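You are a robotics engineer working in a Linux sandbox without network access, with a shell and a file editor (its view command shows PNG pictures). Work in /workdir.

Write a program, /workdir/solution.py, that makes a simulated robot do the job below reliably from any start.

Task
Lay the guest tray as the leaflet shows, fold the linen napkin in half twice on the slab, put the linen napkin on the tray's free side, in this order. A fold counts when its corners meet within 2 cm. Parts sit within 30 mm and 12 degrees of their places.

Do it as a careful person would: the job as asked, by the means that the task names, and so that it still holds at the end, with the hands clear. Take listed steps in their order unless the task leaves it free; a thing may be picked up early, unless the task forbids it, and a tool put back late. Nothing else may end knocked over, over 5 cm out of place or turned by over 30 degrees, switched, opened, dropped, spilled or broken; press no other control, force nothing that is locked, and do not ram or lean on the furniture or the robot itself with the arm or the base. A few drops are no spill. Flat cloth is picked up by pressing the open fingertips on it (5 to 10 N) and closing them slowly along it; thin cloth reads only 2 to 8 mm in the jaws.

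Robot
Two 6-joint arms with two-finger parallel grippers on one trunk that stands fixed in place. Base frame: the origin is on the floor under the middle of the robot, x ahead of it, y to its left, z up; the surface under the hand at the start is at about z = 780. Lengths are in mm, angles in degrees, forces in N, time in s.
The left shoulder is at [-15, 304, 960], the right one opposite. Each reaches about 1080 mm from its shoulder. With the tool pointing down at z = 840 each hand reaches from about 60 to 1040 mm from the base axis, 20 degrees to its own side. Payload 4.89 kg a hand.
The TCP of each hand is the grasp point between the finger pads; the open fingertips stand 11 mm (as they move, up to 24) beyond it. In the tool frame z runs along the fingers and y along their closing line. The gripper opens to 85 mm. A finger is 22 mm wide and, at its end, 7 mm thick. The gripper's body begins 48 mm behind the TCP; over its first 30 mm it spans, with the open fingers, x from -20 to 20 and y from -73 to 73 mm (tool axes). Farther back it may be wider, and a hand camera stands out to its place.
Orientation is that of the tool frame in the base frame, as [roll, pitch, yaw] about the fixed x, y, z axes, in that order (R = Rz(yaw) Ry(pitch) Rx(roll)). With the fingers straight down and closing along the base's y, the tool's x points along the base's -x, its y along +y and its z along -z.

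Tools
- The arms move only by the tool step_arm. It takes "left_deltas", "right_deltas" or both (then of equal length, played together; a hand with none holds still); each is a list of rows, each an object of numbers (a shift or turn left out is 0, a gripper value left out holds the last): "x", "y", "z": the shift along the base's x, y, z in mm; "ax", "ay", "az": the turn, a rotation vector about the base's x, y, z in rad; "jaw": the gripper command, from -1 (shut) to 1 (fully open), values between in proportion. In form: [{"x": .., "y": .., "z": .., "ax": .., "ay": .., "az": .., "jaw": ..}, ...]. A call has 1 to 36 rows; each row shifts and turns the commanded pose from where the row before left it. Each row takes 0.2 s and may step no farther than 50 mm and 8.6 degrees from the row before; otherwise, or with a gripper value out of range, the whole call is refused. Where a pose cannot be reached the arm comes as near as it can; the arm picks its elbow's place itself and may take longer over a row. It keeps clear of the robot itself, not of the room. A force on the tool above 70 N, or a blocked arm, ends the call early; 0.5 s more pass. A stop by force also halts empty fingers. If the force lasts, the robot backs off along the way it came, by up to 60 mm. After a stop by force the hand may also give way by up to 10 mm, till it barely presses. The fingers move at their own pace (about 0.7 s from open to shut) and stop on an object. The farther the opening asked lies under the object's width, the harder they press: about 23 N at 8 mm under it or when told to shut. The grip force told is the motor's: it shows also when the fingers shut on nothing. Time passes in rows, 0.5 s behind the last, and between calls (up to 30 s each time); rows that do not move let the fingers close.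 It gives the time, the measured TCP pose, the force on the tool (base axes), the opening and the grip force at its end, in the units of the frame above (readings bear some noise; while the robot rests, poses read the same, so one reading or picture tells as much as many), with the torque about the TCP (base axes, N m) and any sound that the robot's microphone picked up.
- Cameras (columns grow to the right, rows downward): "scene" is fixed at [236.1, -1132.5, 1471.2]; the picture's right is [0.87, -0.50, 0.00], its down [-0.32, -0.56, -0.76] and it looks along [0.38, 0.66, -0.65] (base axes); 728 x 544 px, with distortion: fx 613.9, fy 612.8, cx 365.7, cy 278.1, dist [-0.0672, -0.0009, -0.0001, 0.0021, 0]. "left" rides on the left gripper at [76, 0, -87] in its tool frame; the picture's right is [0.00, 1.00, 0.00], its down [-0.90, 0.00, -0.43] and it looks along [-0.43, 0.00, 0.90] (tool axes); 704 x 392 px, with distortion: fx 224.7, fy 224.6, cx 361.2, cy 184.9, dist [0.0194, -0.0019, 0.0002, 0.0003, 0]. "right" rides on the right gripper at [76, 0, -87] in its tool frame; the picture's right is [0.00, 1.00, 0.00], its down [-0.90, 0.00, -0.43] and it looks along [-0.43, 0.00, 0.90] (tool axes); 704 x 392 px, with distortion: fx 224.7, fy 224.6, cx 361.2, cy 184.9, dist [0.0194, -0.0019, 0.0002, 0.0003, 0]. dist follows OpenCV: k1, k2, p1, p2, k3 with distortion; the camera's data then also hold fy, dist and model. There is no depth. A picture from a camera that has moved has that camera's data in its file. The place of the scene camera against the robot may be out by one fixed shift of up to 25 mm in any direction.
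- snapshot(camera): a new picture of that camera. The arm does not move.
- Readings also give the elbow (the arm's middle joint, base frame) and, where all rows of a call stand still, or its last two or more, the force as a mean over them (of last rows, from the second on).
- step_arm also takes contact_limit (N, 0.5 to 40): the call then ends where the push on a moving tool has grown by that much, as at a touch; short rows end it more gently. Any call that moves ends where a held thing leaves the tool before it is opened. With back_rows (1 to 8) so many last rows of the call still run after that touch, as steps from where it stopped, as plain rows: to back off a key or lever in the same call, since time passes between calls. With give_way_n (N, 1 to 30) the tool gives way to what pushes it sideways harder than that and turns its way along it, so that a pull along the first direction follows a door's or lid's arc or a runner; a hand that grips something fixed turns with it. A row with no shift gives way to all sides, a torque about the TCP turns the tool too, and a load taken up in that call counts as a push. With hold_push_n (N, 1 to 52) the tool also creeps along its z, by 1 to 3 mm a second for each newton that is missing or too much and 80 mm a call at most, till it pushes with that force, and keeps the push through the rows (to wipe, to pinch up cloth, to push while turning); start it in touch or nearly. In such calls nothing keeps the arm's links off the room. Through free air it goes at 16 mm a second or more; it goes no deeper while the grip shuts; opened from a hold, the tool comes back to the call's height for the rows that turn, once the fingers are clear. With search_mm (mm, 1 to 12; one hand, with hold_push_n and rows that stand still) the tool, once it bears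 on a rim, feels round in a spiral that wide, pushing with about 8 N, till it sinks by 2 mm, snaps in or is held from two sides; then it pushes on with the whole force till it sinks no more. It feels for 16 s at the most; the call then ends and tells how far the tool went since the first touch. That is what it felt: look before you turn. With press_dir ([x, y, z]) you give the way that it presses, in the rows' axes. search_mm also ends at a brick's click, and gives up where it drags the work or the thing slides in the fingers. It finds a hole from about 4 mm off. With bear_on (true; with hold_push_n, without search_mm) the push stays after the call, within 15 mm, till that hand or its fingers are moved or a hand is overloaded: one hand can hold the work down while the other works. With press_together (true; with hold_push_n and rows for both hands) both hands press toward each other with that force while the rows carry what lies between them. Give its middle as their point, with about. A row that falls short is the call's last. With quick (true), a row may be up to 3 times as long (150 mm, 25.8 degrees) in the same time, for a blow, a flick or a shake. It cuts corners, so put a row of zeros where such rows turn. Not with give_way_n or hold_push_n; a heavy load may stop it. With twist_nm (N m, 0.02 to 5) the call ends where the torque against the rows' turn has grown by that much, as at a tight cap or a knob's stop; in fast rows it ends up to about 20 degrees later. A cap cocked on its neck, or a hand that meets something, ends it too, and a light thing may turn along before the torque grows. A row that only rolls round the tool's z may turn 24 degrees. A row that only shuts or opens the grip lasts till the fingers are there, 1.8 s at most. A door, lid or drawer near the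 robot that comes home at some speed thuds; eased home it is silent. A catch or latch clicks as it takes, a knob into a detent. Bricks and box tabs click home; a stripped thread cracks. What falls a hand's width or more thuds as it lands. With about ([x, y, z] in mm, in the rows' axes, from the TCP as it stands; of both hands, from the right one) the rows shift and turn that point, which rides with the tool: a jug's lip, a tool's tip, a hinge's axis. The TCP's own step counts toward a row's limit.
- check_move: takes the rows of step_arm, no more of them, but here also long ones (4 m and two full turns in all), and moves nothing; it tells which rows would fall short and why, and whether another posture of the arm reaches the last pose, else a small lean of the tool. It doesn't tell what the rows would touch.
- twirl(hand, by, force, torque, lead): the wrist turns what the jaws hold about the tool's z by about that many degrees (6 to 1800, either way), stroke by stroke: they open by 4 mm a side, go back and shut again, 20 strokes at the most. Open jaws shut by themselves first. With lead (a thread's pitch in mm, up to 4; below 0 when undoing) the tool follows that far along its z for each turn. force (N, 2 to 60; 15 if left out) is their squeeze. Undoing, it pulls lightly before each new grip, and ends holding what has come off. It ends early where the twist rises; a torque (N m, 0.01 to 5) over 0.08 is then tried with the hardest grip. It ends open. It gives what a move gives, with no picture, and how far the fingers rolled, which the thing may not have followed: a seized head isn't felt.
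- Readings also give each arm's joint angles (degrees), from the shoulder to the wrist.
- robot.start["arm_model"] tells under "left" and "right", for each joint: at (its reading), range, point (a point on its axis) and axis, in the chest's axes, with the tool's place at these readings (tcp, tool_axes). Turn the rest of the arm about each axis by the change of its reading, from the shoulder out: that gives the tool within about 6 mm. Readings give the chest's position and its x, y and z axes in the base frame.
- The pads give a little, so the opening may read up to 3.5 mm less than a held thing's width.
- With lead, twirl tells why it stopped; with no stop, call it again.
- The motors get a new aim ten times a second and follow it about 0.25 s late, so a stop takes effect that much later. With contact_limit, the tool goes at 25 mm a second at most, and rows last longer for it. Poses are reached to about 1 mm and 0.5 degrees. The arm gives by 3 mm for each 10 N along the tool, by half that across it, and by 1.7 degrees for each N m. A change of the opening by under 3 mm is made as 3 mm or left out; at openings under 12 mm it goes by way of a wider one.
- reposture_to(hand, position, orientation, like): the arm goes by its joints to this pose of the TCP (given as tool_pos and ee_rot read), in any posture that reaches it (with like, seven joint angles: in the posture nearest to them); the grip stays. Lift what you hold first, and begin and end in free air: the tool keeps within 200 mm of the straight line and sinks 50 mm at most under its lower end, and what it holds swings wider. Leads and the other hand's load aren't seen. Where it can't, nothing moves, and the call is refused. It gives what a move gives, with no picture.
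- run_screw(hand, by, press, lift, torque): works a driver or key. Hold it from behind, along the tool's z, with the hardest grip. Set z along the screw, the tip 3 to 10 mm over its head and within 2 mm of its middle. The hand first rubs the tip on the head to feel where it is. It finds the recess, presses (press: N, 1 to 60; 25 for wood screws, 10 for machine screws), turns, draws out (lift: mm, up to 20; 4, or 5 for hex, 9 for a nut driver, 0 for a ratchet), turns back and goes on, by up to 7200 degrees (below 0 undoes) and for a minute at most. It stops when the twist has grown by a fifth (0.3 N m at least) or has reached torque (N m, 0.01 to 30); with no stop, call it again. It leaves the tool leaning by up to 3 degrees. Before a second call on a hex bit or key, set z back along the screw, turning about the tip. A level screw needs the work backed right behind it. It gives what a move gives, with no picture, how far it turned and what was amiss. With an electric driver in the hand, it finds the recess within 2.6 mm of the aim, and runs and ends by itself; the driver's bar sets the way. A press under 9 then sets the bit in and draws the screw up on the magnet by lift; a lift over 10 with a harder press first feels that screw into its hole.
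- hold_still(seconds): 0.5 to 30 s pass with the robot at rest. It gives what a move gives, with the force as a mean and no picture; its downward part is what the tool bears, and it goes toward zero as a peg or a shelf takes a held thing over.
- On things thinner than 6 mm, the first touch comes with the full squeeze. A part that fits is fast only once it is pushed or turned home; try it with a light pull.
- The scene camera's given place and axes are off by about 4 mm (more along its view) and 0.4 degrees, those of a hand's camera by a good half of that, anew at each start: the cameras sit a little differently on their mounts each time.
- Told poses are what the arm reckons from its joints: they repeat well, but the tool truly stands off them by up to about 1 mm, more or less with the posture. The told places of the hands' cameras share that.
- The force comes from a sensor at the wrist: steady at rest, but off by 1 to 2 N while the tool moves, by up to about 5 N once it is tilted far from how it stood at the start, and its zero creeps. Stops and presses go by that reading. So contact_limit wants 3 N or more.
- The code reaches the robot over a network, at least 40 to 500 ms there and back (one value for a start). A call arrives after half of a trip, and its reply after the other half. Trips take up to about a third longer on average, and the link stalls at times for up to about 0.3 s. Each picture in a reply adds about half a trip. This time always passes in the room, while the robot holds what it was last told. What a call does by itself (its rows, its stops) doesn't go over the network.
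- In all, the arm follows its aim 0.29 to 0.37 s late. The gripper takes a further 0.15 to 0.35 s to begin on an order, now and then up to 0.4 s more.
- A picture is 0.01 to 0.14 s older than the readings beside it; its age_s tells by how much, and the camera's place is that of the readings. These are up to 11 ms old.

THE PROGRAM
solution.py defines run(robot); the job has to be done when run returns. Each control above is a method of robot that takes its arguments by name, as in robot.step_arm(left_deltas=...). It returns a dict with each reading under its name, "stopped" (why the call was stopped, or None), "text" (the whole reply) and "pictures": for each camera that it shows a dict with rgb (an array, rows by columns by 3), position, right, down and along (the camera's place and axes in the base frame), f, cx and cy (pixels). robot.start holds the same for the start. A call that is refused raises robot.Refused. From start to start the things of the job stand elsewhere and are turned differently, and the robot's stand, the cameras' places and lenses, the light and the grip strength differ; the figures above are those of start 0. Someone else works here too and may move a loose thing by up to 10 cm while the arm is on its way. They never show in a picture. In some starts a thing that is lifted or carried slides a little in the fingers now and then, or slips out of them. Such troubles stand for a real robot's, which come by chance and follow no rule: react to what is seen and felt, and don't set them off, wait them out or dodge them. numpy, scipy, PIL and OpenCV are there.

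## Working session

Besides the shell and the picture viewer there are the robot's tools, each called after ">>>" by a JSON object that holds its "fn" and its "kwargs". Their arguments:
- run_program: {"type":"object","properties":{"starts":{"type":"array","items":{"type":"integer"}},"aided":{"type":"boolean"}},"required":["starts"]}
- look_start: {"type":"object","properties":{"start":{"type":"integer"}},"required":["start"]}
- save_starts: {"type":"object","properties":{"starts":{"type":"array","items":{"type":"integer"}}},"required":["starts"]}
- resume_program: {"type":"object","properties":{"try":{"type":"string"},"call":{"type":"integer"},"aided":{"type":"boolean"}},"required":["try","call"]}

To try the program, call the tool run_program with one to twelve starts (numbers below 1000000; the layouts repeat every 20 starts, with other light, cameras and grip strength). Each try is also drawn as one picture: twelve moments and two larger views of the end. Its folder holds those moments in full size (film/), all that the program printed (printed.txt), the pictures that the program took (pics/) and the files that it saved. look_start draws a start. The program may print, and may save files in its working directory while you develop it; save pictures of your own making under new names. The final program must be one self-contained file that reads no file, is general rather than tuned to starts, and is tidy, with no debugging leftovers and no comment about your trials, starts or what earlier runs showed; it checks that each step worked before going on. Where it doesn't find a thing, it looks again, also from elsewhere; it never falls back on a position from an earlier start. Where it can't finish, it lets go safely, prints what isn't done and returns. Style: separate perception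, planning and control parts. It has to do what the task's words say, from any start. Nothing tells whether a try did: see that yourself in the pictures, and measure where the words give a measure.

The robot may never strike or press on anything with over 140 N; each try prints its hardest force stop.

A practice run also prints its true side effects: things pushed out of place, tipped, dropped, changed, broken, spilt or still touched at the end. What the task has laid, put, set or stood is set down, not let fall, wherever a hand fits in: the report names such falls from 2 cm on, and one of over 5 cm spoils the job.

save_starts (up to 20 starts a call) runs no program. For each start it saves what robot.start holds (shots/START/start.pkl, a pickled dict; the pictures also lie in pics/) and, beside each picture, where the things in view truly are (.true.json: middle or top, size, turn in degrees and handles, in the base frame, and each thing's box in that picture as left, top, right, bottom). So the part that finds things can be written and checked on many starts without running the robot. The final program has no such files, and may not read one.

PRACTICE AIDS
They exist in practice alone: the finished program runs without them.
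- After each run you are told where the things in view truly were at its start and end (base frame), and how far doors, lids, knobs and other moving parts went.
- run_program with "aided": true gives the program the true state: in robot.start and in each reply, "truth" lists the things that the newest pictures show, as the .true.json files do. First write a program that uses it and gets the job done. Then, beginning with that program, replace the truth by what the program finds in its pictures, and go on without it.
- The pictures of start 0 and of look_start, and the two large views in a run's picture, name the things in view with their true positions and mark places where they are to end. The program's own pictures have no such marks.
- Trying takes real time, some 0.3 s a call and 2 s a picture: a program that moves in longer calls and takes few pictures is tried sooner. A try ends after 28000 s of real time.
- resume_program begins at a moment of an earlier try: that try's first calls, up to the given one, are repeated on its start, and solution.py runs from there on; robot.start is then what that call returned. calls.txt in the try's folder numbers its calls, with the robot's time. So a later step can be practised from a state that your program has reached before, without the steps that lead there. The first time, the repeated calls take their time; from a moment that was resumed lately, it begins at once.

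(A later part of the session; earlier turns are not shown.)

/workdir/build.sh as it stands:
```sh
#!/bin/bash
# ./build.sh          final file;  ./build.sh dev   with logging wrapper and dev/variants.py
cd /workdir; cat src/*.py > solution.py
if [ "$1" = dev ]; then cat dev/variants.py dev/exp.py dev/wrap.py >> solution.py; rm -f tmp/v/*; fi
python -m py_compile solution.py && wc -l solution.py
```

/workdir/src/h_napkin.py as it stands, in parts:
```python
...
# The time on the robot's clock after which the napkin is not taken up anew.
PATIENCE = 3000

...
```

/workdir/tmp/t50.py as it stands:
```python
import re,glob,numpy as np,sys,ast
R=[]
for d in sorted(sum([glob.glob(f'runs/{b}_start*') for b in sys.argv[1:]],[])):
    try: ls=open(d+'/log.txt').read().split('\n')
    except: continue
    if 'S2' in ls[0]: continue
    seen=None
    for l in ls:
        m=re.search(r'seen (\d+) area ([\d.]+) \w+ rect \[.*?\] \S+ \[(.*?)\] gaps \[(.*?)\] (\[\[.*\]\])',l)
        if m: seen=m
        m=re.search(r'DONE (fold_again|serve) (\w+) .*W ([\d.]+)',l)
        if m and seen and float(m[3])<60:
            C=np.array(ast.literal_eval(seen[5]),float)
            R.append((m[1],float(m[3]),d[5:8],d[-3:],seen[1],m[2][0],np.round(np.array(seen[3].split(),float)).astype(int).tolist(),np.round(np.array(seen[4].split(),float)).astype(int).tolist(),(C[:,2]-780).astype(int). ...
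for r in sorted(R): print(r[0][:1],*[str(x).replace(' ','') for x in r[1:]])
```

>>> {"fn": "run_program", "kwargs": {"starts": [142,143,144,145,146,147,148,149,150,151,152,153], "aided": true}}

```text
start 142: the program ran to its end; ended at 371 s after 140 calls; force stops 0; side effects: none; picture: runs/081_start142/film.png
truly, at the start (base frame, mm): guest tray middle [437.0, -347.0, 792.0], turned -90.0 degrees; teacup middle [696.0, -632.0, 811.0], turned -34.0 degrees; teacup middle [569.0, -28.0, 811.0], turned -29.0 degrees; creamer middle [690.0, -482.0, 813.0], turned -109.0 degrees; tea saucer middle [395.0, 29.0, 791.0], turned -94.0 degrees; wrapped tea cake middle [663.0, -391.0, 791.0], turned -94.0 degrees; wrapped rice cake middle [654.0, -300.0, 791.0], turned -98.0 degrees; linen napkin middle [330.0, -763.0, 796.0], its own corners [[367.0, -757.0, 781.0], [330.0, -845.0, 781.0], [382.0, -753.0, 801.0], [352.0, -623.0, 781.0]], 27% lying open; slab top [770.0, -250.0, 780.0], turned -90.0 degrees; tray's free side top [390.0, -262.0, 782.0], turned -90.0 degrees; leaflet middle [874.0, -268.0, 913.0], turned -95.0 degrees
truly, at the end (base frame, mm): guest tray middle [437.0, -347.0, 792.0], turned -90.0 degrees; teacup middle [696.0, -632.0, 811.0], turned -34.0 degrees; teacup middle [522.0, -239.0, 814.0], turned 93.0 degrees; creamer middle [690.0, -482.0, 813.0], turned -109.0 degrees; tea saucer middle [381.0, -436.0, 794.0], turned -94.0 degrees; wrapped tea cake middle [663.0, -391.0, 791.0], turned -94.0 degrees; wrapped rice cake middle [654.0, -300.0, 791.0], turned -98.0 degrees; linen napkin middle [573.0, 116.0, 785.0], its own corners [[468.0, 173.0, 781.0], [438.0, 7.0, 784.0], [707.0, -3.0, 781.0],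 [683.0, 197.0, 781.0]], 68% lying open; slab top [770.0, -250.0, 780.0], turned -90.0 degrees; tray's free side top [390.0, -262.0, 782.0], turned -90.0 degrees; large cup middle [589.0, 458.0, 814.0], turned 58.0 degrees
Stopped: dev time cap. Not done: folding the napkin and putting it on the tray; the last check of the tray.

start 143: the program ran to its end; ended at 379 s after 142 calls; force stops 0; side effects: none; picture: runs/081_start143/film.png
truly, at the start (base frame, mm): guest tray middle [500.0, -210.0, 792.0], turned -90.0 degrees; teacup middle [754.0, -524.0, 811.0], turned -20.0 degrees; teacup middle [637.0, 139.0, 811.0], turned -175.0 degrees; creamer middle [724.0, -337.0, 813.0], turned -72.0 degrees; tea saucer middle [464.0, 150.0, 791.0], turned -92.0 degrees; wrapped tea cake middle [693.0, -261.0, 791.0], turned -104.0 degrees; wrapped rice cake middle [705.0, -176.0, 791.0], turned -112.0 degrees; linen napkin middle [424.0, -621.0, 797.0], its own corners [[438.0, -617.0, 781.0], [397.0, -699.0, 781.0], [471.0, -711.0, 781.0], [480.0, -490.0, 781.0]], 34% lying open; slab top [820.0, -100.0, 780.0], turned -90.0 degrees; tray's free side top [452.0, -125.0, 782.0], turned -90.0 degrees; leaflet middle [881.0, -160.0, 913.0], turned -88.0 degrees
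truly, at the end (base frame, mm): guest tray middle [500.0, -210.0, 792.0], turned -90.0 degrees; teacup middle [754.0, -524.0, 811.0], turned -20.0 degrees; teacup middle [583.0, -101.0, 814.0], turned 90.0 degrees; creamer middle [724.0, -337.0, 813.0], turned -72.0 degrees; tea saucer middle [445.0, -299.0, 794.0], turned -93.0 degrees; wrapped tea cake middle [693.0, -261.0, 791.0], turned -104.0 degrees; wrapped rice cake middle [705.0, -176.0, 791.0], turned -112.0 degrees; linen napkin middle [507.0, 222.0, 782.0], its own corners [[634.0, 82.0, 781.0], [648.0, 348.0, 783.0], [385.0, 357.0, 781.0], [411.0, 120.0, 781.0]], 94% lying open; slab top [820.0, -100.0, 780.0], turned -90.0 degrees; tray's free side top [452.0, -125.0, 782.0], turned -90.0 degrees; large cup middle [639.0, 608.0, 814.0], turned 58.0 degrees; tower post middle [580.0, -840.0, 894.0], turned -90.0 degrees
Stopped: dev time cap. Not done: folding the napkin and putting it on the tray; the last check of the tray.

start 144: the program ran to its end; ended at 427 s after 174 calls; force stops 0; side effects: none; picture: runs/081_start144/film.png
truly, at the start (base frame, mm): guest tray middle [600.0, -310.0, 792.0], turned -90.0 degrees; teacup middle [964.0, -635.0, 811.0], turned -98.0 degrees; teacup middle [727.0, 27.0, 811.0], turned -90.0 degrees; creamer middle [807.0, -465.0, 813.0], turned -87.0 degrees; tea saucer middle [507.0, 23.0, 791.0], turned 76.0 degrees; wrapped tea cake middle [803.0, -374.0, 791.0], turned -97.0 degrees; wrapped rice cake middle [788.0, -227.0, 791.0], turned -79.0 degrees; linen napkin middle [516.0, -715.0, 796.0], its own corners [[529.0, -703.0, 781.0], [525.0, -795.0, 807.0], [572.0, -795.0, 781.0], [539.0, -576.0, 781.0]], 31% lying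 open; slab top [920.0, -200.0, 780.0], turned -90.0 degrees; tray's free side top [552.0, -225.0, 782.0], turned -90.0 degrees
truly, at the end (base frame, mm): guest tray middle [600.0, -310.0, 792.0], turned -90.0 degrees; teacup middle [964.0, -635.0, 811.0], turned -98.0 degrees; teacup middle [685.0, -203.0, 814.0], turned 89.0 degrees; creamer middle [807.0, -465.0, 813.0], turned -87.0 degrees; tea saucer middle [544.0, -399.0, 794.0], turned 76.0 degrees; wrapped tea cake middle [803.0, -374.0, 791.0], turned -97.0 degrees; wrapped rice cake middle [788.0, -227.0, 791.0], turned -79.0 degrees; linen napkin middle [559.0, 76.0, 784.0], its own corners [[622.0, 138.0, 784.0], [625.0, 132.0, 781.0], [626.0, 137.0, 797.0], [621.0, 141.0, 784.0]], 26% lying open; tray's free side top [552.0, -225.0, 782.0], turned -90.0 degrees
Stopped: dev time cap. Not done: folding the napkin and putting it on the tray; the last check of the tray.

start 145: the program ran to its end; ended at 515 s after 194 calls; force stops 0; side effects: none; picture: runs/081_start145/film.png
truly, at the start (base frame, mm): guest tray middle [555.0, -353.0, 792.0], turned -91.0 degrees; teacup middle [736.0, -694.0, 811.0], turned -115.0 degrees; teacup middle [686.0, -26.0, 811.0], turned 2.0 degrees; creamer middle [785.0, -504.0, 813.0], turned -97.0 degrees; tea saucer middle [486.0, -14.0, 791.0], turned -114.0 degrees; wrapped tea cake middle [767.0, -378.0, 791.0], turned -93.0 degrees; wrapped rice cake middle [764.0, -277.0, 791.0], turned -95.0 degrees; linen napkin middle [503.0, -721.0, 797.0], its own corners [[513.0, -721.0, 781.0], [463.0, -800.0, 781.0], [494.0, -710.0, 828.0], [557.0, -595.0, 781.0]], 27% lying open; slab top [870.0, -250.0, 780.0], turned -90.0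 degrees; tray's free side top [509.0, -267.0, 782.0], turned -91.0 degrees
truly, at the end (base frame, mm): guest tray middle [555.0, -353.0, 792.0], turned -91.0 degrees; teacup middle [736.0, -694.0, 811.0], turned -115.0 degrees; teacup middle [643.0, -248.0, 814.0], turned 86.0 degrees; creamer middle [785.0, -504.0, 813.0], turned -97.0 degrees; tea saucer middle [499.0, -437.0, 794.0], turned -114.0 degrees; wrapped tea cake middle [767.0, -378.0, 791.0], turned -93.0 degrees; wrapped rice cake middle [764.0, -277.0, 791.0], turned -95.0 degrees; linen napkin middle [513.0, 43.0, 785.0], its own corners [[533.0, 140.0, 792.0], [516.0, 107.0, 780.0], [592.0, 91.0, 785.0], [589.0, 80.0, 786.0]], 30% lying open; slab top [870.0, -250.0, 780.0], turned -90.0 degrees; tray's free side top [509.0, -267.0, 782.0], turned -91.0 degrees; large cup middle [689.0, 458.0, 814.0], turned 58.0 degrees
Stopped: dev time cap. Not done: folding the napkin and putting it on the tray; the last check of the tray.

start 146: the program ran to its end; ended at 546 s after 220 calls; force stops 0; side effects: none; picture: runs/081_start146/film.png
truly, at the start (base frame, mm): guest tray middle [465.0, -247.0, 792.0], turned -86.0 degrees; teacup middle [749.0, -577.0, 811.0], turned 93.0 degrees; teacup middle [605.0, 64.0, 811.0], turned -5.0 degrees; creamer middle [687.0, -380.0, 813.0], turned -106.0 degrees; tea saucer middle [402.0, 132.0, 791.0], turned 100.0 degrees; wrapped tea cake middle [714.0, -272.0, 791.0], turned -83.0 degrees; wrapped rice cake middle [716.0, -198.0, 791.0], turned -91.0 degrees; linen napkin middle [380.0, -625.0, 795.0], its own corners [[425.0, -656.0, 784.0], [391.0, -715.0, 781.0], [445.0, -563.0, 812.0], [406.0, -507.0, 781.0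]], 26% lying open; slab top [820.0, -150.0, 780.0], turned -90.0 degrees; tray's free side top [411.0, -166.0, 782.0], turned -86.0 degrees; tower post middle [580.0, -890.0, 894.0], turned -90.0 degrees
truly, at the end (base frame, mm): guest tray middle [465.0, -247.0, 792.0], turned -86.0 degrees; teacup middle [749.0, -577.0, 811.0], turned 93.0 degrees; teacup middle [543.0, -134.0, 814.0], turned 96.0 degrees; creamer middle [687.0, -380.0, 813.0], turned -106.0 degrees; tea saucer middle [418.0, -339.0, 794.0], turned 132.0 degrees; wrapped tea cake middle [714.0, -272.0, 791.0], turned -83.0 degrees; wrapped rice cake middle [716.0, -198.0, 791.0], turned -91.0 degrees; linen napkin middle [412.0, -162.0, 788.0], its own corners [[451.0, -83.0, 784.0], [445.0, -85.0, 785.0], [443.0, -84.0, 784.0], [461.0, -92.0, 787.0]], 25% lying open; tray's free side top [411.0, -166.0, 782.0], turned -86.0 degrees; large cup middle [639.0, 558.0, 814.0], turned 58.0 degrees
Stopped: dev time cap. Not done: folding the napkin and putting it on the tray; the last check of the tray.

start 147: the program ran to its end; ended at 546 s after 214 calls; force stops 0; side effects: none; picture: runs/081_start147/film.png
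truly, at the start (base frame, mm): guest tray middle [550.0, -260.0, 792.0], turned -90.0 degrees; teacup middle [792.0, -538.0, 811.0], turned -148.0 degrees; teacup middle [672.0, 57.0, 811.0], turned 16.0 degrees; creamer middle [755.0, -381.0, 813.0], turned -110.0 degrees; tea saucer middle [488.0, 108.0, 791.0], turned -14.0 degrees; wrapped tea cake middle [740.0, -301.0, 791.0], turned -87.0 degrees; wrapped rice cake middle [738.0, -183.0, 791.0], turned -104.0 degrees; linen napkin middle [473.0, -684.0, 798.0], its own corners [[506.0, -687.0, 781.0], [470.0, -770.0, 781.0], [519.0, -664.0, 802.0], [502.0, -554.0, 781.0]], 25% lying open; slab top [870.0, -150.0, 780.0], turned -90.0 degrees; tray's free side top [502.0, -175.0, 782.0], turned -90.0 degrees; leaflet middle [933.0, -161.0, 913.0], turned -90.0 degrees
truly, at the end (base frame, mm): guest tray middle [550.0, -260.0, 792.0], turned -90.0 degrees; teacup middle [792.0, -538.0, 811.0], turned -148.0 degrees; teacup middle [635.0, -152.0, 814.0], turned 89.0 degrees; creamer middle [755.0, -381.0, 813.0], turned -110.0 degrees; tea saucer middle [495.0, -346.0, 794.0], turned -14.0 degrees; wrapped tea cake middle [740.0, -301.0, 791.0], turned -87.0 degrees; wrapped rice cake middle [738.0, -183.0, 791.0], turned -104.0 degrees; linen napkin middle [495.0, -172.0, 787.0], its own corners [[432.0, -101.0, 785.0], [432.0, -118.0, 791.0], [438.0, -105.0, 784.0], [436.0, -102.0, 785.0]], 25% lying open; slab top [870.0, -150.0, 780.0], turned -90.0 degrees; tray's free side top [502.0, -175.0, 782.0], turned -90.0 degrees; large cup middle [689.0, 558.0, 814.0], turned 58.0 degrees

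start 148: the program ran to its end; ended at 396 s after 154 calls; force stops 0; side effects: none; picture: runs/081_start148/film.png
truly, at the start (base frame, mm): guest tray middle [603.0, -409.0, 792.0], turned -90.0 degrees; teacup middle [859.0, -739.0, 811.0], turned -11.0 degrees; teacup middle [746.0, -103.0, 811.0], turned 82.0 degrees; creamer middle [812.0, -572.0, 813.0], turned -91.0 degrees; tea saucer middle [538.0, -57.0, 791.0], turned -152.0 degrees; wrapped tea cake middle [806.0, -428.0, 791.0], turned -65.0 degrees; wrapped rice cake middle [795.0, -321.0, 791.0], turned -83.0 degrees; linen napkin middle [552.0, -858.0, 795.0], its own corners [[554.0, -837.0, 781.0], [499.0, -932.0, 781.0], [666.0, -919.0, 781.0], [602.0, -734.0, 781.0]], 33% lying open; slab top [920.0, -300.0, 780.0], turned -90.0 degrees; tray's free side top [555.0, -324.0, 782.0], turned -90.0 degrees
truly, at the end (base frame, mm): guest tray middle [603.0, -409.0, 792.0], turned -90.0 degrees; teacup middle [859.0, -739.0, 811.0], turned -11.0 degrees; teacup middle [686.0, -298.0, 814.0], turned 93.0 degrees; creamer middle [812.0, -572.0, 813.0], turned -91.0 degrees; tea saucer middle [549.0, -495.0, 794.0], turned -152.0 degrees; wrapped tea cake middle [806.0, -428.0, 791.0], turned -65.0 degrees; wrapped rice cake middle [795.0, -321.0, 791.0], turned -83.0 degrees; linen napkin middle [667.0, 156.0, 790.0], its own corners [[680.0, 210.0, 781.0], [664.0, 185.0, 780.0], [735.0, 85.0, 785.0], [559.0, 164.0, 783.0]], 45% lying open; slab top [920.0, -300.0, 780.0], turned -90.0 degrees; tray's free side top [555.0, -324.0, 782.0], turned -90.0 degrees
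Stopped: dev time cap. Not done: folding the napkin and putting it on the tray; the last check of the tray.

start 149: the program ran to its end; ended at 414 s after 165 calls; force stops 0; side effects: none; picture: runs/081_start149/film.png
truly, at the start (base frame, mm): guest tray middle [536.0, -309.0, 792.0], turned -91.0 degrees; teacup middle [735.0, -615.0, 811.0], turned -172.0 degrees; teacup middle [695.0, 8.0, 811.0], turned 36.0 degrees; creamer middle [736.0, -473.0, 813.0], turned -90.0 degrees; tea saucer middle [469.0, 29.0, 791.0], turned -97.0 degrees; wrapped tea cake middle [767.0, -316.0, 791.0], turned -92.0 degrees; wrapped rice cake middle [768.0, -223.0, 791.0], turned -84.0 degrees; linen napkin middle [495.0, -755.0, 796.0], its own corners [[508.0, -749.0, 781.0], [493.0, -846.0, 781.0], [491.0, -715.0, 815.0], [525.0, -618.0, 781.0]], 24% lying open; slab top [870.0, -200.0, 780.0], turned -90.0 degrees; tray's free side top [489.0, -224.0, 782.0], turned -91.0 degrees
truly, at the end (base frame, mm): guest tray middle [536.0, -309.0, 792.0], turned -91.0 degrees; teacup middle [735.0, -615.0, 811.0], turned -172.0 degrees; teacup middle [622.0, -203.0, 814.0], turned 91.0 degrees; creamer middle [736.0, -473.0, 813.0], turned -90.0 degrees; tea saucer middle [478.0, -395.0, 794.0], turned -94.0 degrees; wrapped tea cake middle [767.0, -316.0, 791.0], turned -92.0 degrees; wrapped rice cake middle [768.0, -223.0, 791.0], turned -84.0 degrees; linen napkin middle [484.0, -223.0, 786.0], its own corners [[543.0, -152.0, 784.0], [544.0, -154.0, 784.0], [545.0, -154.0, 786.0], [543.0, -150.0, 785.0]], 25% lying open; tray's free side top [489.0, -224.0, 782.0], turned -91.0 degrees; large cup middle [689.0, 508.0, 814.0], turned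 58.0 degrees

start 150: the program ran to its end; ended at 483 s after 192 calls; force stops 0; side effects: none; picture: runs/081_start150/film.png
truly, at the start (base frame, mm): guest tray middle [551.0, -388.0, 792.0], turned -91.0 degrees; teacup middle [753.0, -684.0, 811.0], turned -163.0 degrees; teacup middle [673.0, -101.0, 811.0], turned 8.0 degrees; creamer middle [784.0, -572.0, 813.0], turned -91.0 degrees; tea saucer middle [512.0, -51.0, 791.0], turned -89.0 degrees; wrapped tea cake middle [755.0, -424.0, 791.0], turned -76.0 degrees; wrapped rice cake middle [756.0, -347.0, 791.0], turned -86.0 degrees; linen napkin middle [498.0, -812.0, 796.0], its own corners [[505.0, -797.0, 784.0], [470.0, -892.0, 781.0], [526.0, -900.0, 781.0], [556.0, -686.0, 781.0]], 33% lying open; slab top [870.0, -300.0, 780.0], turned -90.0 degrees; tray's free side top [504.0, -303.0, 782.0], turned -91.0 degrees
truly, at the end (base frame, mm): guest tray middle [551.0, -388.0, 792.0], turned -91.0 degrees; teacup middle [753.0, -684.0, 811.0], turned -163.0 degrees; teacup middle [636.0, -281.0, 814.0], turned 91.0 degrees; creamer middle [784.0, -572.0, 813.0], turned -91.0 degrees; tea saucer middle [496.0, -472.0, 794.0], turned -89.0 degrees; wrapped tea cake middle [755.0, -424.0, 791.0], turned -76.0 degrees; wrapped rice cake middle [756.0, -347.0, 791.0], turned -86.0 degrees; linen napkin middle [502.0, -301.0, 786.0], its own corners [[569.0, -249.0, 793.0], [558.0, -237.0, 793.0], [564.0, -236.0, 786.0], [567.0, -235.0, 785.0]], 27% lying open; slab top [870.0, -300.0, 780.0], turned -90.0 degrees; tray's free side top [504.0, -303.0, 782.0], turned -91.0 degrees

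start 151: the program ran to its end; ended at 361 s after 126 calls; force stops 0; side effects: none; picture: runs/081_start151/film.png
truly, at the start (base frame, mm): guest tray middle [473.0, -260.0, 792.0], turned -87.0 degrees; teacup middle [723.0, -552.0, 811.0], turned 174.0 degrees; teacup middle [597.0, 56.0, 811.0], turned 74.0 degrees; creamer middle [725.0, -418.0, 813.0], turned -87.0 degrees; tea saucer middle [403.0, 128.0, 791.0], turned 173.0 degrees; wrapped tea cake middle [695.0, -326.0, 791.0], turned -115.0 degrees; wrapped rice cake middle [677.0, -197.0, 791.0], turned -72.0 degrees; linen napkin middle [514.0, -637.0, 796.0], its own corners [[535.0, -640.0, 781.0], [491.0, -723.0, 781.0], [582.0, -656.0, 789.0], [584.0, -527.0, 781.0]], 30% lying open; slab top [820.0, -150.0, 780.0], turned -90.0 degrees; tray's free side top [420.0, -177.0, 782.0], turned -87.0 degrees
truly, at the end (base frame, mm): guest tray middle [473.0, -260.0, 792.0], turned -87.0 degrees; teacup middle [723.0, -552.0, 811.0], turned 174.0 degrees; teacup middle [552.0, -148.0, 814.0], turned 93.0 degrees; creamer middle [725.0, -418.0, 813.0], turned -87.0 degrees; tea saucer middle [421.0, -351.0, 794.0], turned 173.0 degrees; wrapped tea cake middle [695.0, -326.0, 791.0], turned -115.0 degrees; wrapped rice cake middle [677.0, -197.0, 791.0], turned -72.0 degrees; linen napkin middle [479.0, 224.0, 786.0], its own corners [[548.0, 137.0, 793.0], [553.0, 390.0, 781.0], [574.0, 192.0, 801.0], [357.0, 119.0, 781.0]], 44% lying open; slab top [820.0, -150.0, 780.0], turned -90.0 degrees; tray's free side top [420.0, -177.0, 782.0], turned -87.0 degrees; large cup middle [639.0, 558.0, 814.0], turned 58.0 degrees
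Stopped: dev time cap. Not done: folding the napkin and putting it on the tray; the last check of the tray.

start 152: the program ran to its end; ended at 436 s after 168 calls; force stops 0; side effects: none; picture: runs/081_start152/film.png
truly, at the start (base frame, mm): guest tray middle [553.0, -246.0, 792.0], turned -88.0 degrees; teacup middle [728.0, -561.0, 811.0], turned -149.0 degrees; teacup middle [620.0, 65.0, 811.0], turned -4.0 degrees; creamer middle [762.0, -368.0, 813.0], turned -80.0 degrees; tea saucer middle [441.0, 87.0, 791.0], turned -82.0 degrees; wrapped tea cake middle [759.0, -276.0, 791.0], turned -71.0 degrees; wrapped rice cake middle [752.0, -194.0, 791.0], turned -103.0 degrees; linen napkin middle [472.0, -698.0, 797.0], its own corners [[512.0, -693.0, 782.0], [492.0, -789.0, 789.0], [532.0, -675.0, 789.0], [480.0, -579.0, 781.0]], 25% lying open; slab top [870.0, -150.0, 780.0], turned -90.0 degrees; tray's free side top [502.0, -163.0, 782.0], turned -88.0 degrees
truly, at the end (base frame, mm): guest tray middle [553.0, -246.0, 792.0], turned -88.0 degrees; teacup middle [728.0, -561.0, 811.0], turned -149.0 degrees; teacup middle [634.0, -134.0, 814.0], turned 88.0 degrees; creamer middle [762.0, -368.0, 813.0], turned -80.0 degrees; tea saucer middle [501.0, -335.0, 794.0], turned -82.0 degrees; wrapped tea cake middle [759.0, -276.0, 791.0], turned -71.0 degrees; wrapped rice cake middle [752.0, -194.0, 791.0], turned -103.0 degrees; linen napkin middle [502.0, -159.0, 786.0], its own corners [[558.0, -83.0, 786.0], [564.0, -95.0, 784.0], [574.0, -104.0, 788.0], [556.0, -82.0, 787.0]], 27% lying open; slab top [870.0, -150.0, 780.0], turned -90.0 degrees; tray's free side top [502.0, -163.0, 782.0], turned -88.0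 degrees; large cup middle [689.0, 558.0, 814.0], turned 58.0 degrees
Stopped: dev time cap. Not done: folding the napkin and putting it on the tray; the last check of the tray.

start 153: the program ran to its end; ended at 394 s after 145 calls; force stops 0; side effects: none; picture: runs/081_start153/film.png
truly, at the start (base frame, mm): guest tray middle [423.0, -254.0, 792.0], turned -91.0 degrees; teacup middle [682.0, -530.0, 811.0], turned 30.0 degrees; teacup middle [584.0, 78.0, 811.0], turned -141.0 degrees; creamer middle [673.0, -397.0, 813.0], turned -97.0 degrees; tea saucer middle [376.0, 71.0, 791.0], turned -99.0 degrees; wrapped tea cake middle [650.0, -278.0, 791.0], turned -77.0 degrees; wrapped rice cake middle [647.0, -212.0, 791.0], turned -85.0 degrees; linen napkin middle [398.0, -676.0, 796.0], its own corners [[424.0, -671.0, 789.0], [412.0, -775.0, 790.0], [445.0, -648.0, 807.0], [420.0, -561.0, 781.0]], 26% lying open; slab top [770.0, -150.0, 780.0], turned -90.0 degrees; tray's free side top [377.0, -169.0, 782.0], turned -91.0 degrees; tower post middle [530.0, -890.0, 894.0], turned -90.0 degrees; tower post middle [530.0, -945.0, 894.0], turned -90.0 degrees
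truly, at the end (base frame, mm): guest tray middle [423.0, -254.0, 792.0], turned -91.0 degrees; teacup middle [682.0, -530.0, 811.0], turned 30.0 degrees; teacup middle [511.0, -149.0, 814.0], turned 90.0 degrees; creamer middle [673.0, -397.0, 813.0], turned -97.0 degrees; tea saucer middle [365.0, -343.0, 794.0], turned -99.0 degrees; wrapped tea cake middle [650.0, -278.0, 791.0], turned -77.0 degrees; wrapped rice cake middle [647.0, -212.0, 791.0], turned -85.0 degrees; linen napkin middle [551.0, 209.0, 782.0], its own corners [[421.0, 337.0, 786.0], [417.0, 78.0, 790.0], [683.0, 67.0, 781.0], [619.0, 286.0, 781.0]], 93% lying open; slab top [770.0, -150.0, 780.0], turned -90.0 degrees; tray's free side top [377.0, -169.0, 782.0], turned -91.0 degrees; large cup middle [589.0, 558.0, 814.0], turned 58.0 degrees; tower post middle [530.0, -890.0, 894.0], turned -90.0 degrees
Stopped: dev time cap. Not done: folding the napkin and putting it on the tray; the last check of the tray.
```

```bash
cd /workdir; python tmp/t42.py 081 | cut -c5-200; python tmp/t51.py 081 | sed 's/ up .* 6:/ 6:/' | cut -c4-150; python tmp/t52.py 081 | cut -c4-220; python tmp/t50.py 081; for s in 142 143 145 148 151 153; do echo -n "$s: "; grep -E "DRAPE|DONE|seen|brush |  pinch" runs/081_start$s/log.txt | python -c "
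import sys,re
o=[]
for l in sys.stdin:
    t=l.split(']')[0][1:]
    if 'DRAPE' in l: o.append('|'+t+l.split()[2][:6]+str(l.count('left')+l.count('right')))
    elif ' pinch' in l: o.append('p'+l.split('pinch ')[1].split(']')[0][1:].replace(' ',''))
    elif 'DONE' in l: o.append(''.join(l.split()[2:4])[:11])
    elif 'seen' in l: o.append(l.split()[4]+('g%.0f'%max(map(float,l.split('gaps [')[1].split(']')[0].split())) if 'gaps' in l else ''))
    else: o.append('br')
print(' '.join(o))"; done
```

```text
149 l W  7 id 1,0,2,3 pre len 136,137,136,139 out 67,66,68,65 z 3,1,1,1 | w 11.2,5.6,5.6,9.1,5.2 | hang 107,112,105,110 | u 104,110,109,111 v 66,63,67,65 z 1,2,4,3
146 l W  8 id 2,1,3,0 pre len 139,130,135,143 out 67,65,67,58 z 1,1,4,1 | w 11.3,6.4,6.4,8.5,4.8 | hang 110,107,100,110 | u 105,109,107,112 v 66,61,64,62 z 1,2,6,2
150 l W 14 id 3,2,0,1 pre len 136,137,130,136 out 64,62,65,62 z 4,1,10,5 | w 11.2,7.2,7.2,6.5,6.5 | hang 107,109,93,106 | u 103,106,96,106 v 70,68,70,66 z 1,1,10,9
147 r W 16 id 2,3,1,0 pre len 133,137,131,139 out 66,65,66,67 z 3,2,2,1 | w 11.6,6.8,6.8,9.2,5.6 | hang 101,109,92,111 | u 101,107,94,109 v 69,68,71,72 z 1,1,6,2
144 l W 17 id 1,0,2,3 pre len 132,138,134,133 out 59,51,65,63 z 2,1,11,1 | w 11.2,7.2,7.2,9.2,4.4 | hang 102,109,100,106 | u 99,105,104,108 v 65,62,66,61 z 1,4,17,4
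152 l W 18 id 1,0,2,3 pre len 130,139,141,139 out 66,67,68,65 z 4,1,6,1 | w 10.8,4.3,4.3,4.0,4.0 | hang 96,111,100,109 | u 95,113,106,113 v 72,66,74,67 z 1,1,8,2
145 l W 82 id 2,1,3,0 pre len 136,132,129,139 out 69,67,68,64 z 8,7,8,3 | w 12.4,10.4,10.4,11.2,10.4 | hang 108,144,92,146 | u 102,115,91,149 v 69,-7,67,9 z 5,0,6,12
149 l W 7 crease 14,12,16,15 flat 2,0,3,3 bite 30,27,31,31 w11.5 6:5.2/2.5 5:5.2/2.4
146 l W 8 crease 15,14,15,15 flat 4,2,1,2 bite 30,28,30,32 w11.5 6:4.8/0.0 5:4.4/1.7 5:4.4/2.0
150 l W14 crease 13,12,16,15 flat -1,-1,2,3 bite 27,27,30,30 w11.2 6:6.5/6.8 5:4.7/4.0
147 r W16 crease 15,15,17,15 flat 4,4,2,1 bite 29,30,30,29 w11.6 6:5.6/9.3 5:4.4/6.2
144 l W17 crease 14,14,17,16 flat 1,1,3,4 bite 27,26,32,31 w11.6 6:4.4/4.8 5:4.4/5.7 2:4.4/4.3
152 l W18 crease 15,15,16,15 flat 1,2,2,1 bite 27,28,30,28 w11.9 6:4.3/3.0
145 l W82 crease 15,8,16,15 flat -4,-6,9,8 bite 22,20,36,35 w12.4 6:10.4/22.5 5:10.4/21.6 5:10.4/23.2
149 L W 7,7,8,3,5 12:11.9/2 8:6.3/8 w5.9 | 6,1,-1,1/2,-1,1,3 > 7,1,-1,1/2,0,-0,3 > 2,0,-0,1/1,1,-1,-0 > 4,1,-1,2/1,0,-0,2
147 R W 16,15,14,12,18 12:12.0/3 8:10.0/5 w9.2 | 7,1,-1,14/-1,-2,2,1 > 7,1,-1,13/-1,-2,2,-0 > 1,-0,0,11/-4,-2,2,-3 > 2,0,-0,17/-4,-2,2,2
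150 L W 14,13,15,17,17 12:11.5/2 8:8.3/3 w7.9 | 3,-0,0,10/3,1,-1,3 > -0,-0,0,11/3,1,-1,2 > -1,-0,0,14/5,2,-2,6 > -1,-0,0,13/6,3,-3,8
152 L W 18,32,31,41,30 12:11.9/4 8:7.9/5 w6.5 | 17,-0,0,6/5,-0,0,7 > 16,-0,0,27/5,0,-0,13 > 13,0,-0,37/4,0,-0,15 > 13,1,-1,25/6,1,-1,15
146 L W 8,9,12,26,24 12:11.5/3 8:8.7/3 w7.6 | 6,1,-1,4/4,-1,1,2 > 6,1,-1,10/4,-0,0,2 > -2,0,-0,12/-6,-3,3,15 > 0,0,-0,11/-5,-3,3,16
f 7.0 081 149 27 T [143,138] [1,1,1,2] [2,1,4,3]
f 8.0 081 146 32 T [140,133] [0,3,2,2] [2,2,1,6]
f 14.0 081 150 33 T [141,135] [4,1,2,4] [10,9,1,1]
f 16.0 081 147 33 T [147,138] [1,1,3,1] [2,6,1,1]
f 17.0 081 144 30 F [143,142] [3,9,3,4] [4,1,17,4]
f 18.0 081 152 29 T [140,136] [2,1,0,2] [1,1,8,2]
s 5.0 081 149 33 T [141,138] [2,3,3,2] [4,4,6,5]
s 16.0 081 150 37 T [137,137] [1,2,5,1] [13,13,6,5]
s 18.0 081 147 37 T [141,139] [4,2,2,3] [5,11,4,5]
s 20.0 081 146 37 F [137,127] [5,3,6,8] [4,5,4,7]
s 28.0 081 152 34 F [140,138] [8,2,4,11] [6,4,8,7]
142: 0.25g13 |96spread1 p2.4 0.43g38 |142spread2 p2.4,2.4 0.39g28 |198spread1 p1.9 0.47g40 |243spread2 p2.7,0.0 0.42g20 |284spread1 p2.7 0.37g24 |321spread2 p2.4,1.9 0.66g16
143: 0.33g24 |97spread1 p1.9 0.71g56 |142spread2 p1.9,2.4 0.60g41 |197spread2 p2.7,1.9 0.85g31 |248spread2 p1.9,2.4 0.52g24 |300spread2 p2.7,3.2 0.91g25 br 0.94g26 ironFalse
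145: 0.26g18 |123spread1 p2.4 0.66g45 |170spread2 0.66g46 |184spread1 p2.0 0.74g52 |234spread2 p2.4,2.4 0.70g24 |281spread2 p2.0,2.8 0.96g10 0.97g9 ironTrue spreadNone 0.96g10 0.97g10 |383fold_o2 p1.6,2.0 0.50g4 fold_onceTr 0.50g4 0.50g5 |433fold_a2 0.30g32 fold_againF
148: 0.31g28 |88spread1 p1.6 0.63g44 |134spread2 p2.0,2.0 0.80g40 |180spread2 p2.3,2.0 0.93g19 br 0.94g12 0.93g14 0.93g12 0.93g14 ironFalse |328spread2 p1.6,2.0 0.36g18 br 0.44g28
151: 0.29g23 |103spread1 p1.6 0.38g28 |153spread2 p2.1,1.6 0.35g32 |204spread1 p3.1 0.36g18 |250spread2 p2.9,3.9 0.41g26 |300spread2 p3.6,2.3 0.42g31
153: 0.25g26 |102spread1 p2.2 0.43g34 |151spread2 p2.5,4.3 0.55g34 |202spread2 p2.2,4.0 0.72g38 |257spread2 p2.2,2.2 0.86g40 |320spread2 p2.2,2.5 0.92g44 br 0.92g42 ironFalse
```

```bash
cd /workdir && sed -i 's/^PATIENCE = 3000/PATIENCE = 1000/' src/h_napkin.py && ./build.sh && cp solution.py tmp/solution_082.py && grep -nE "truth|open\(|pickle|print\(|import |PATIENCE" solution.py
```

```text
1671 solution.py
7:from dataclasses import dataclass, replace
8:from itertools import product
10:import cv2
11:import numpy as np
12:from scipy.sparse.csgraph import shortest_path
13:from scipy.spatial.transform import Rotation
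1337:PATIENCE = 1000
1497:            if not self.lies_open() or self.blunt_corners(28):
1520:    def lies_open(self):
1538:        return (self.lies_open() and plan_turning_over(self.seen, *plan)
1547:            if on_bench and self.lies_open():
1551:            if self.arms.readings["clock"] > PATIENCE:
1554:            drape, was_open = self.next_drape(by_two_tips, doubled), self.lies_open()
1557:            if was_open and not self.lies_open():
1669:        print(f"Stopped: {trouble}. Not done: {'; '.join(steps)}.")
```

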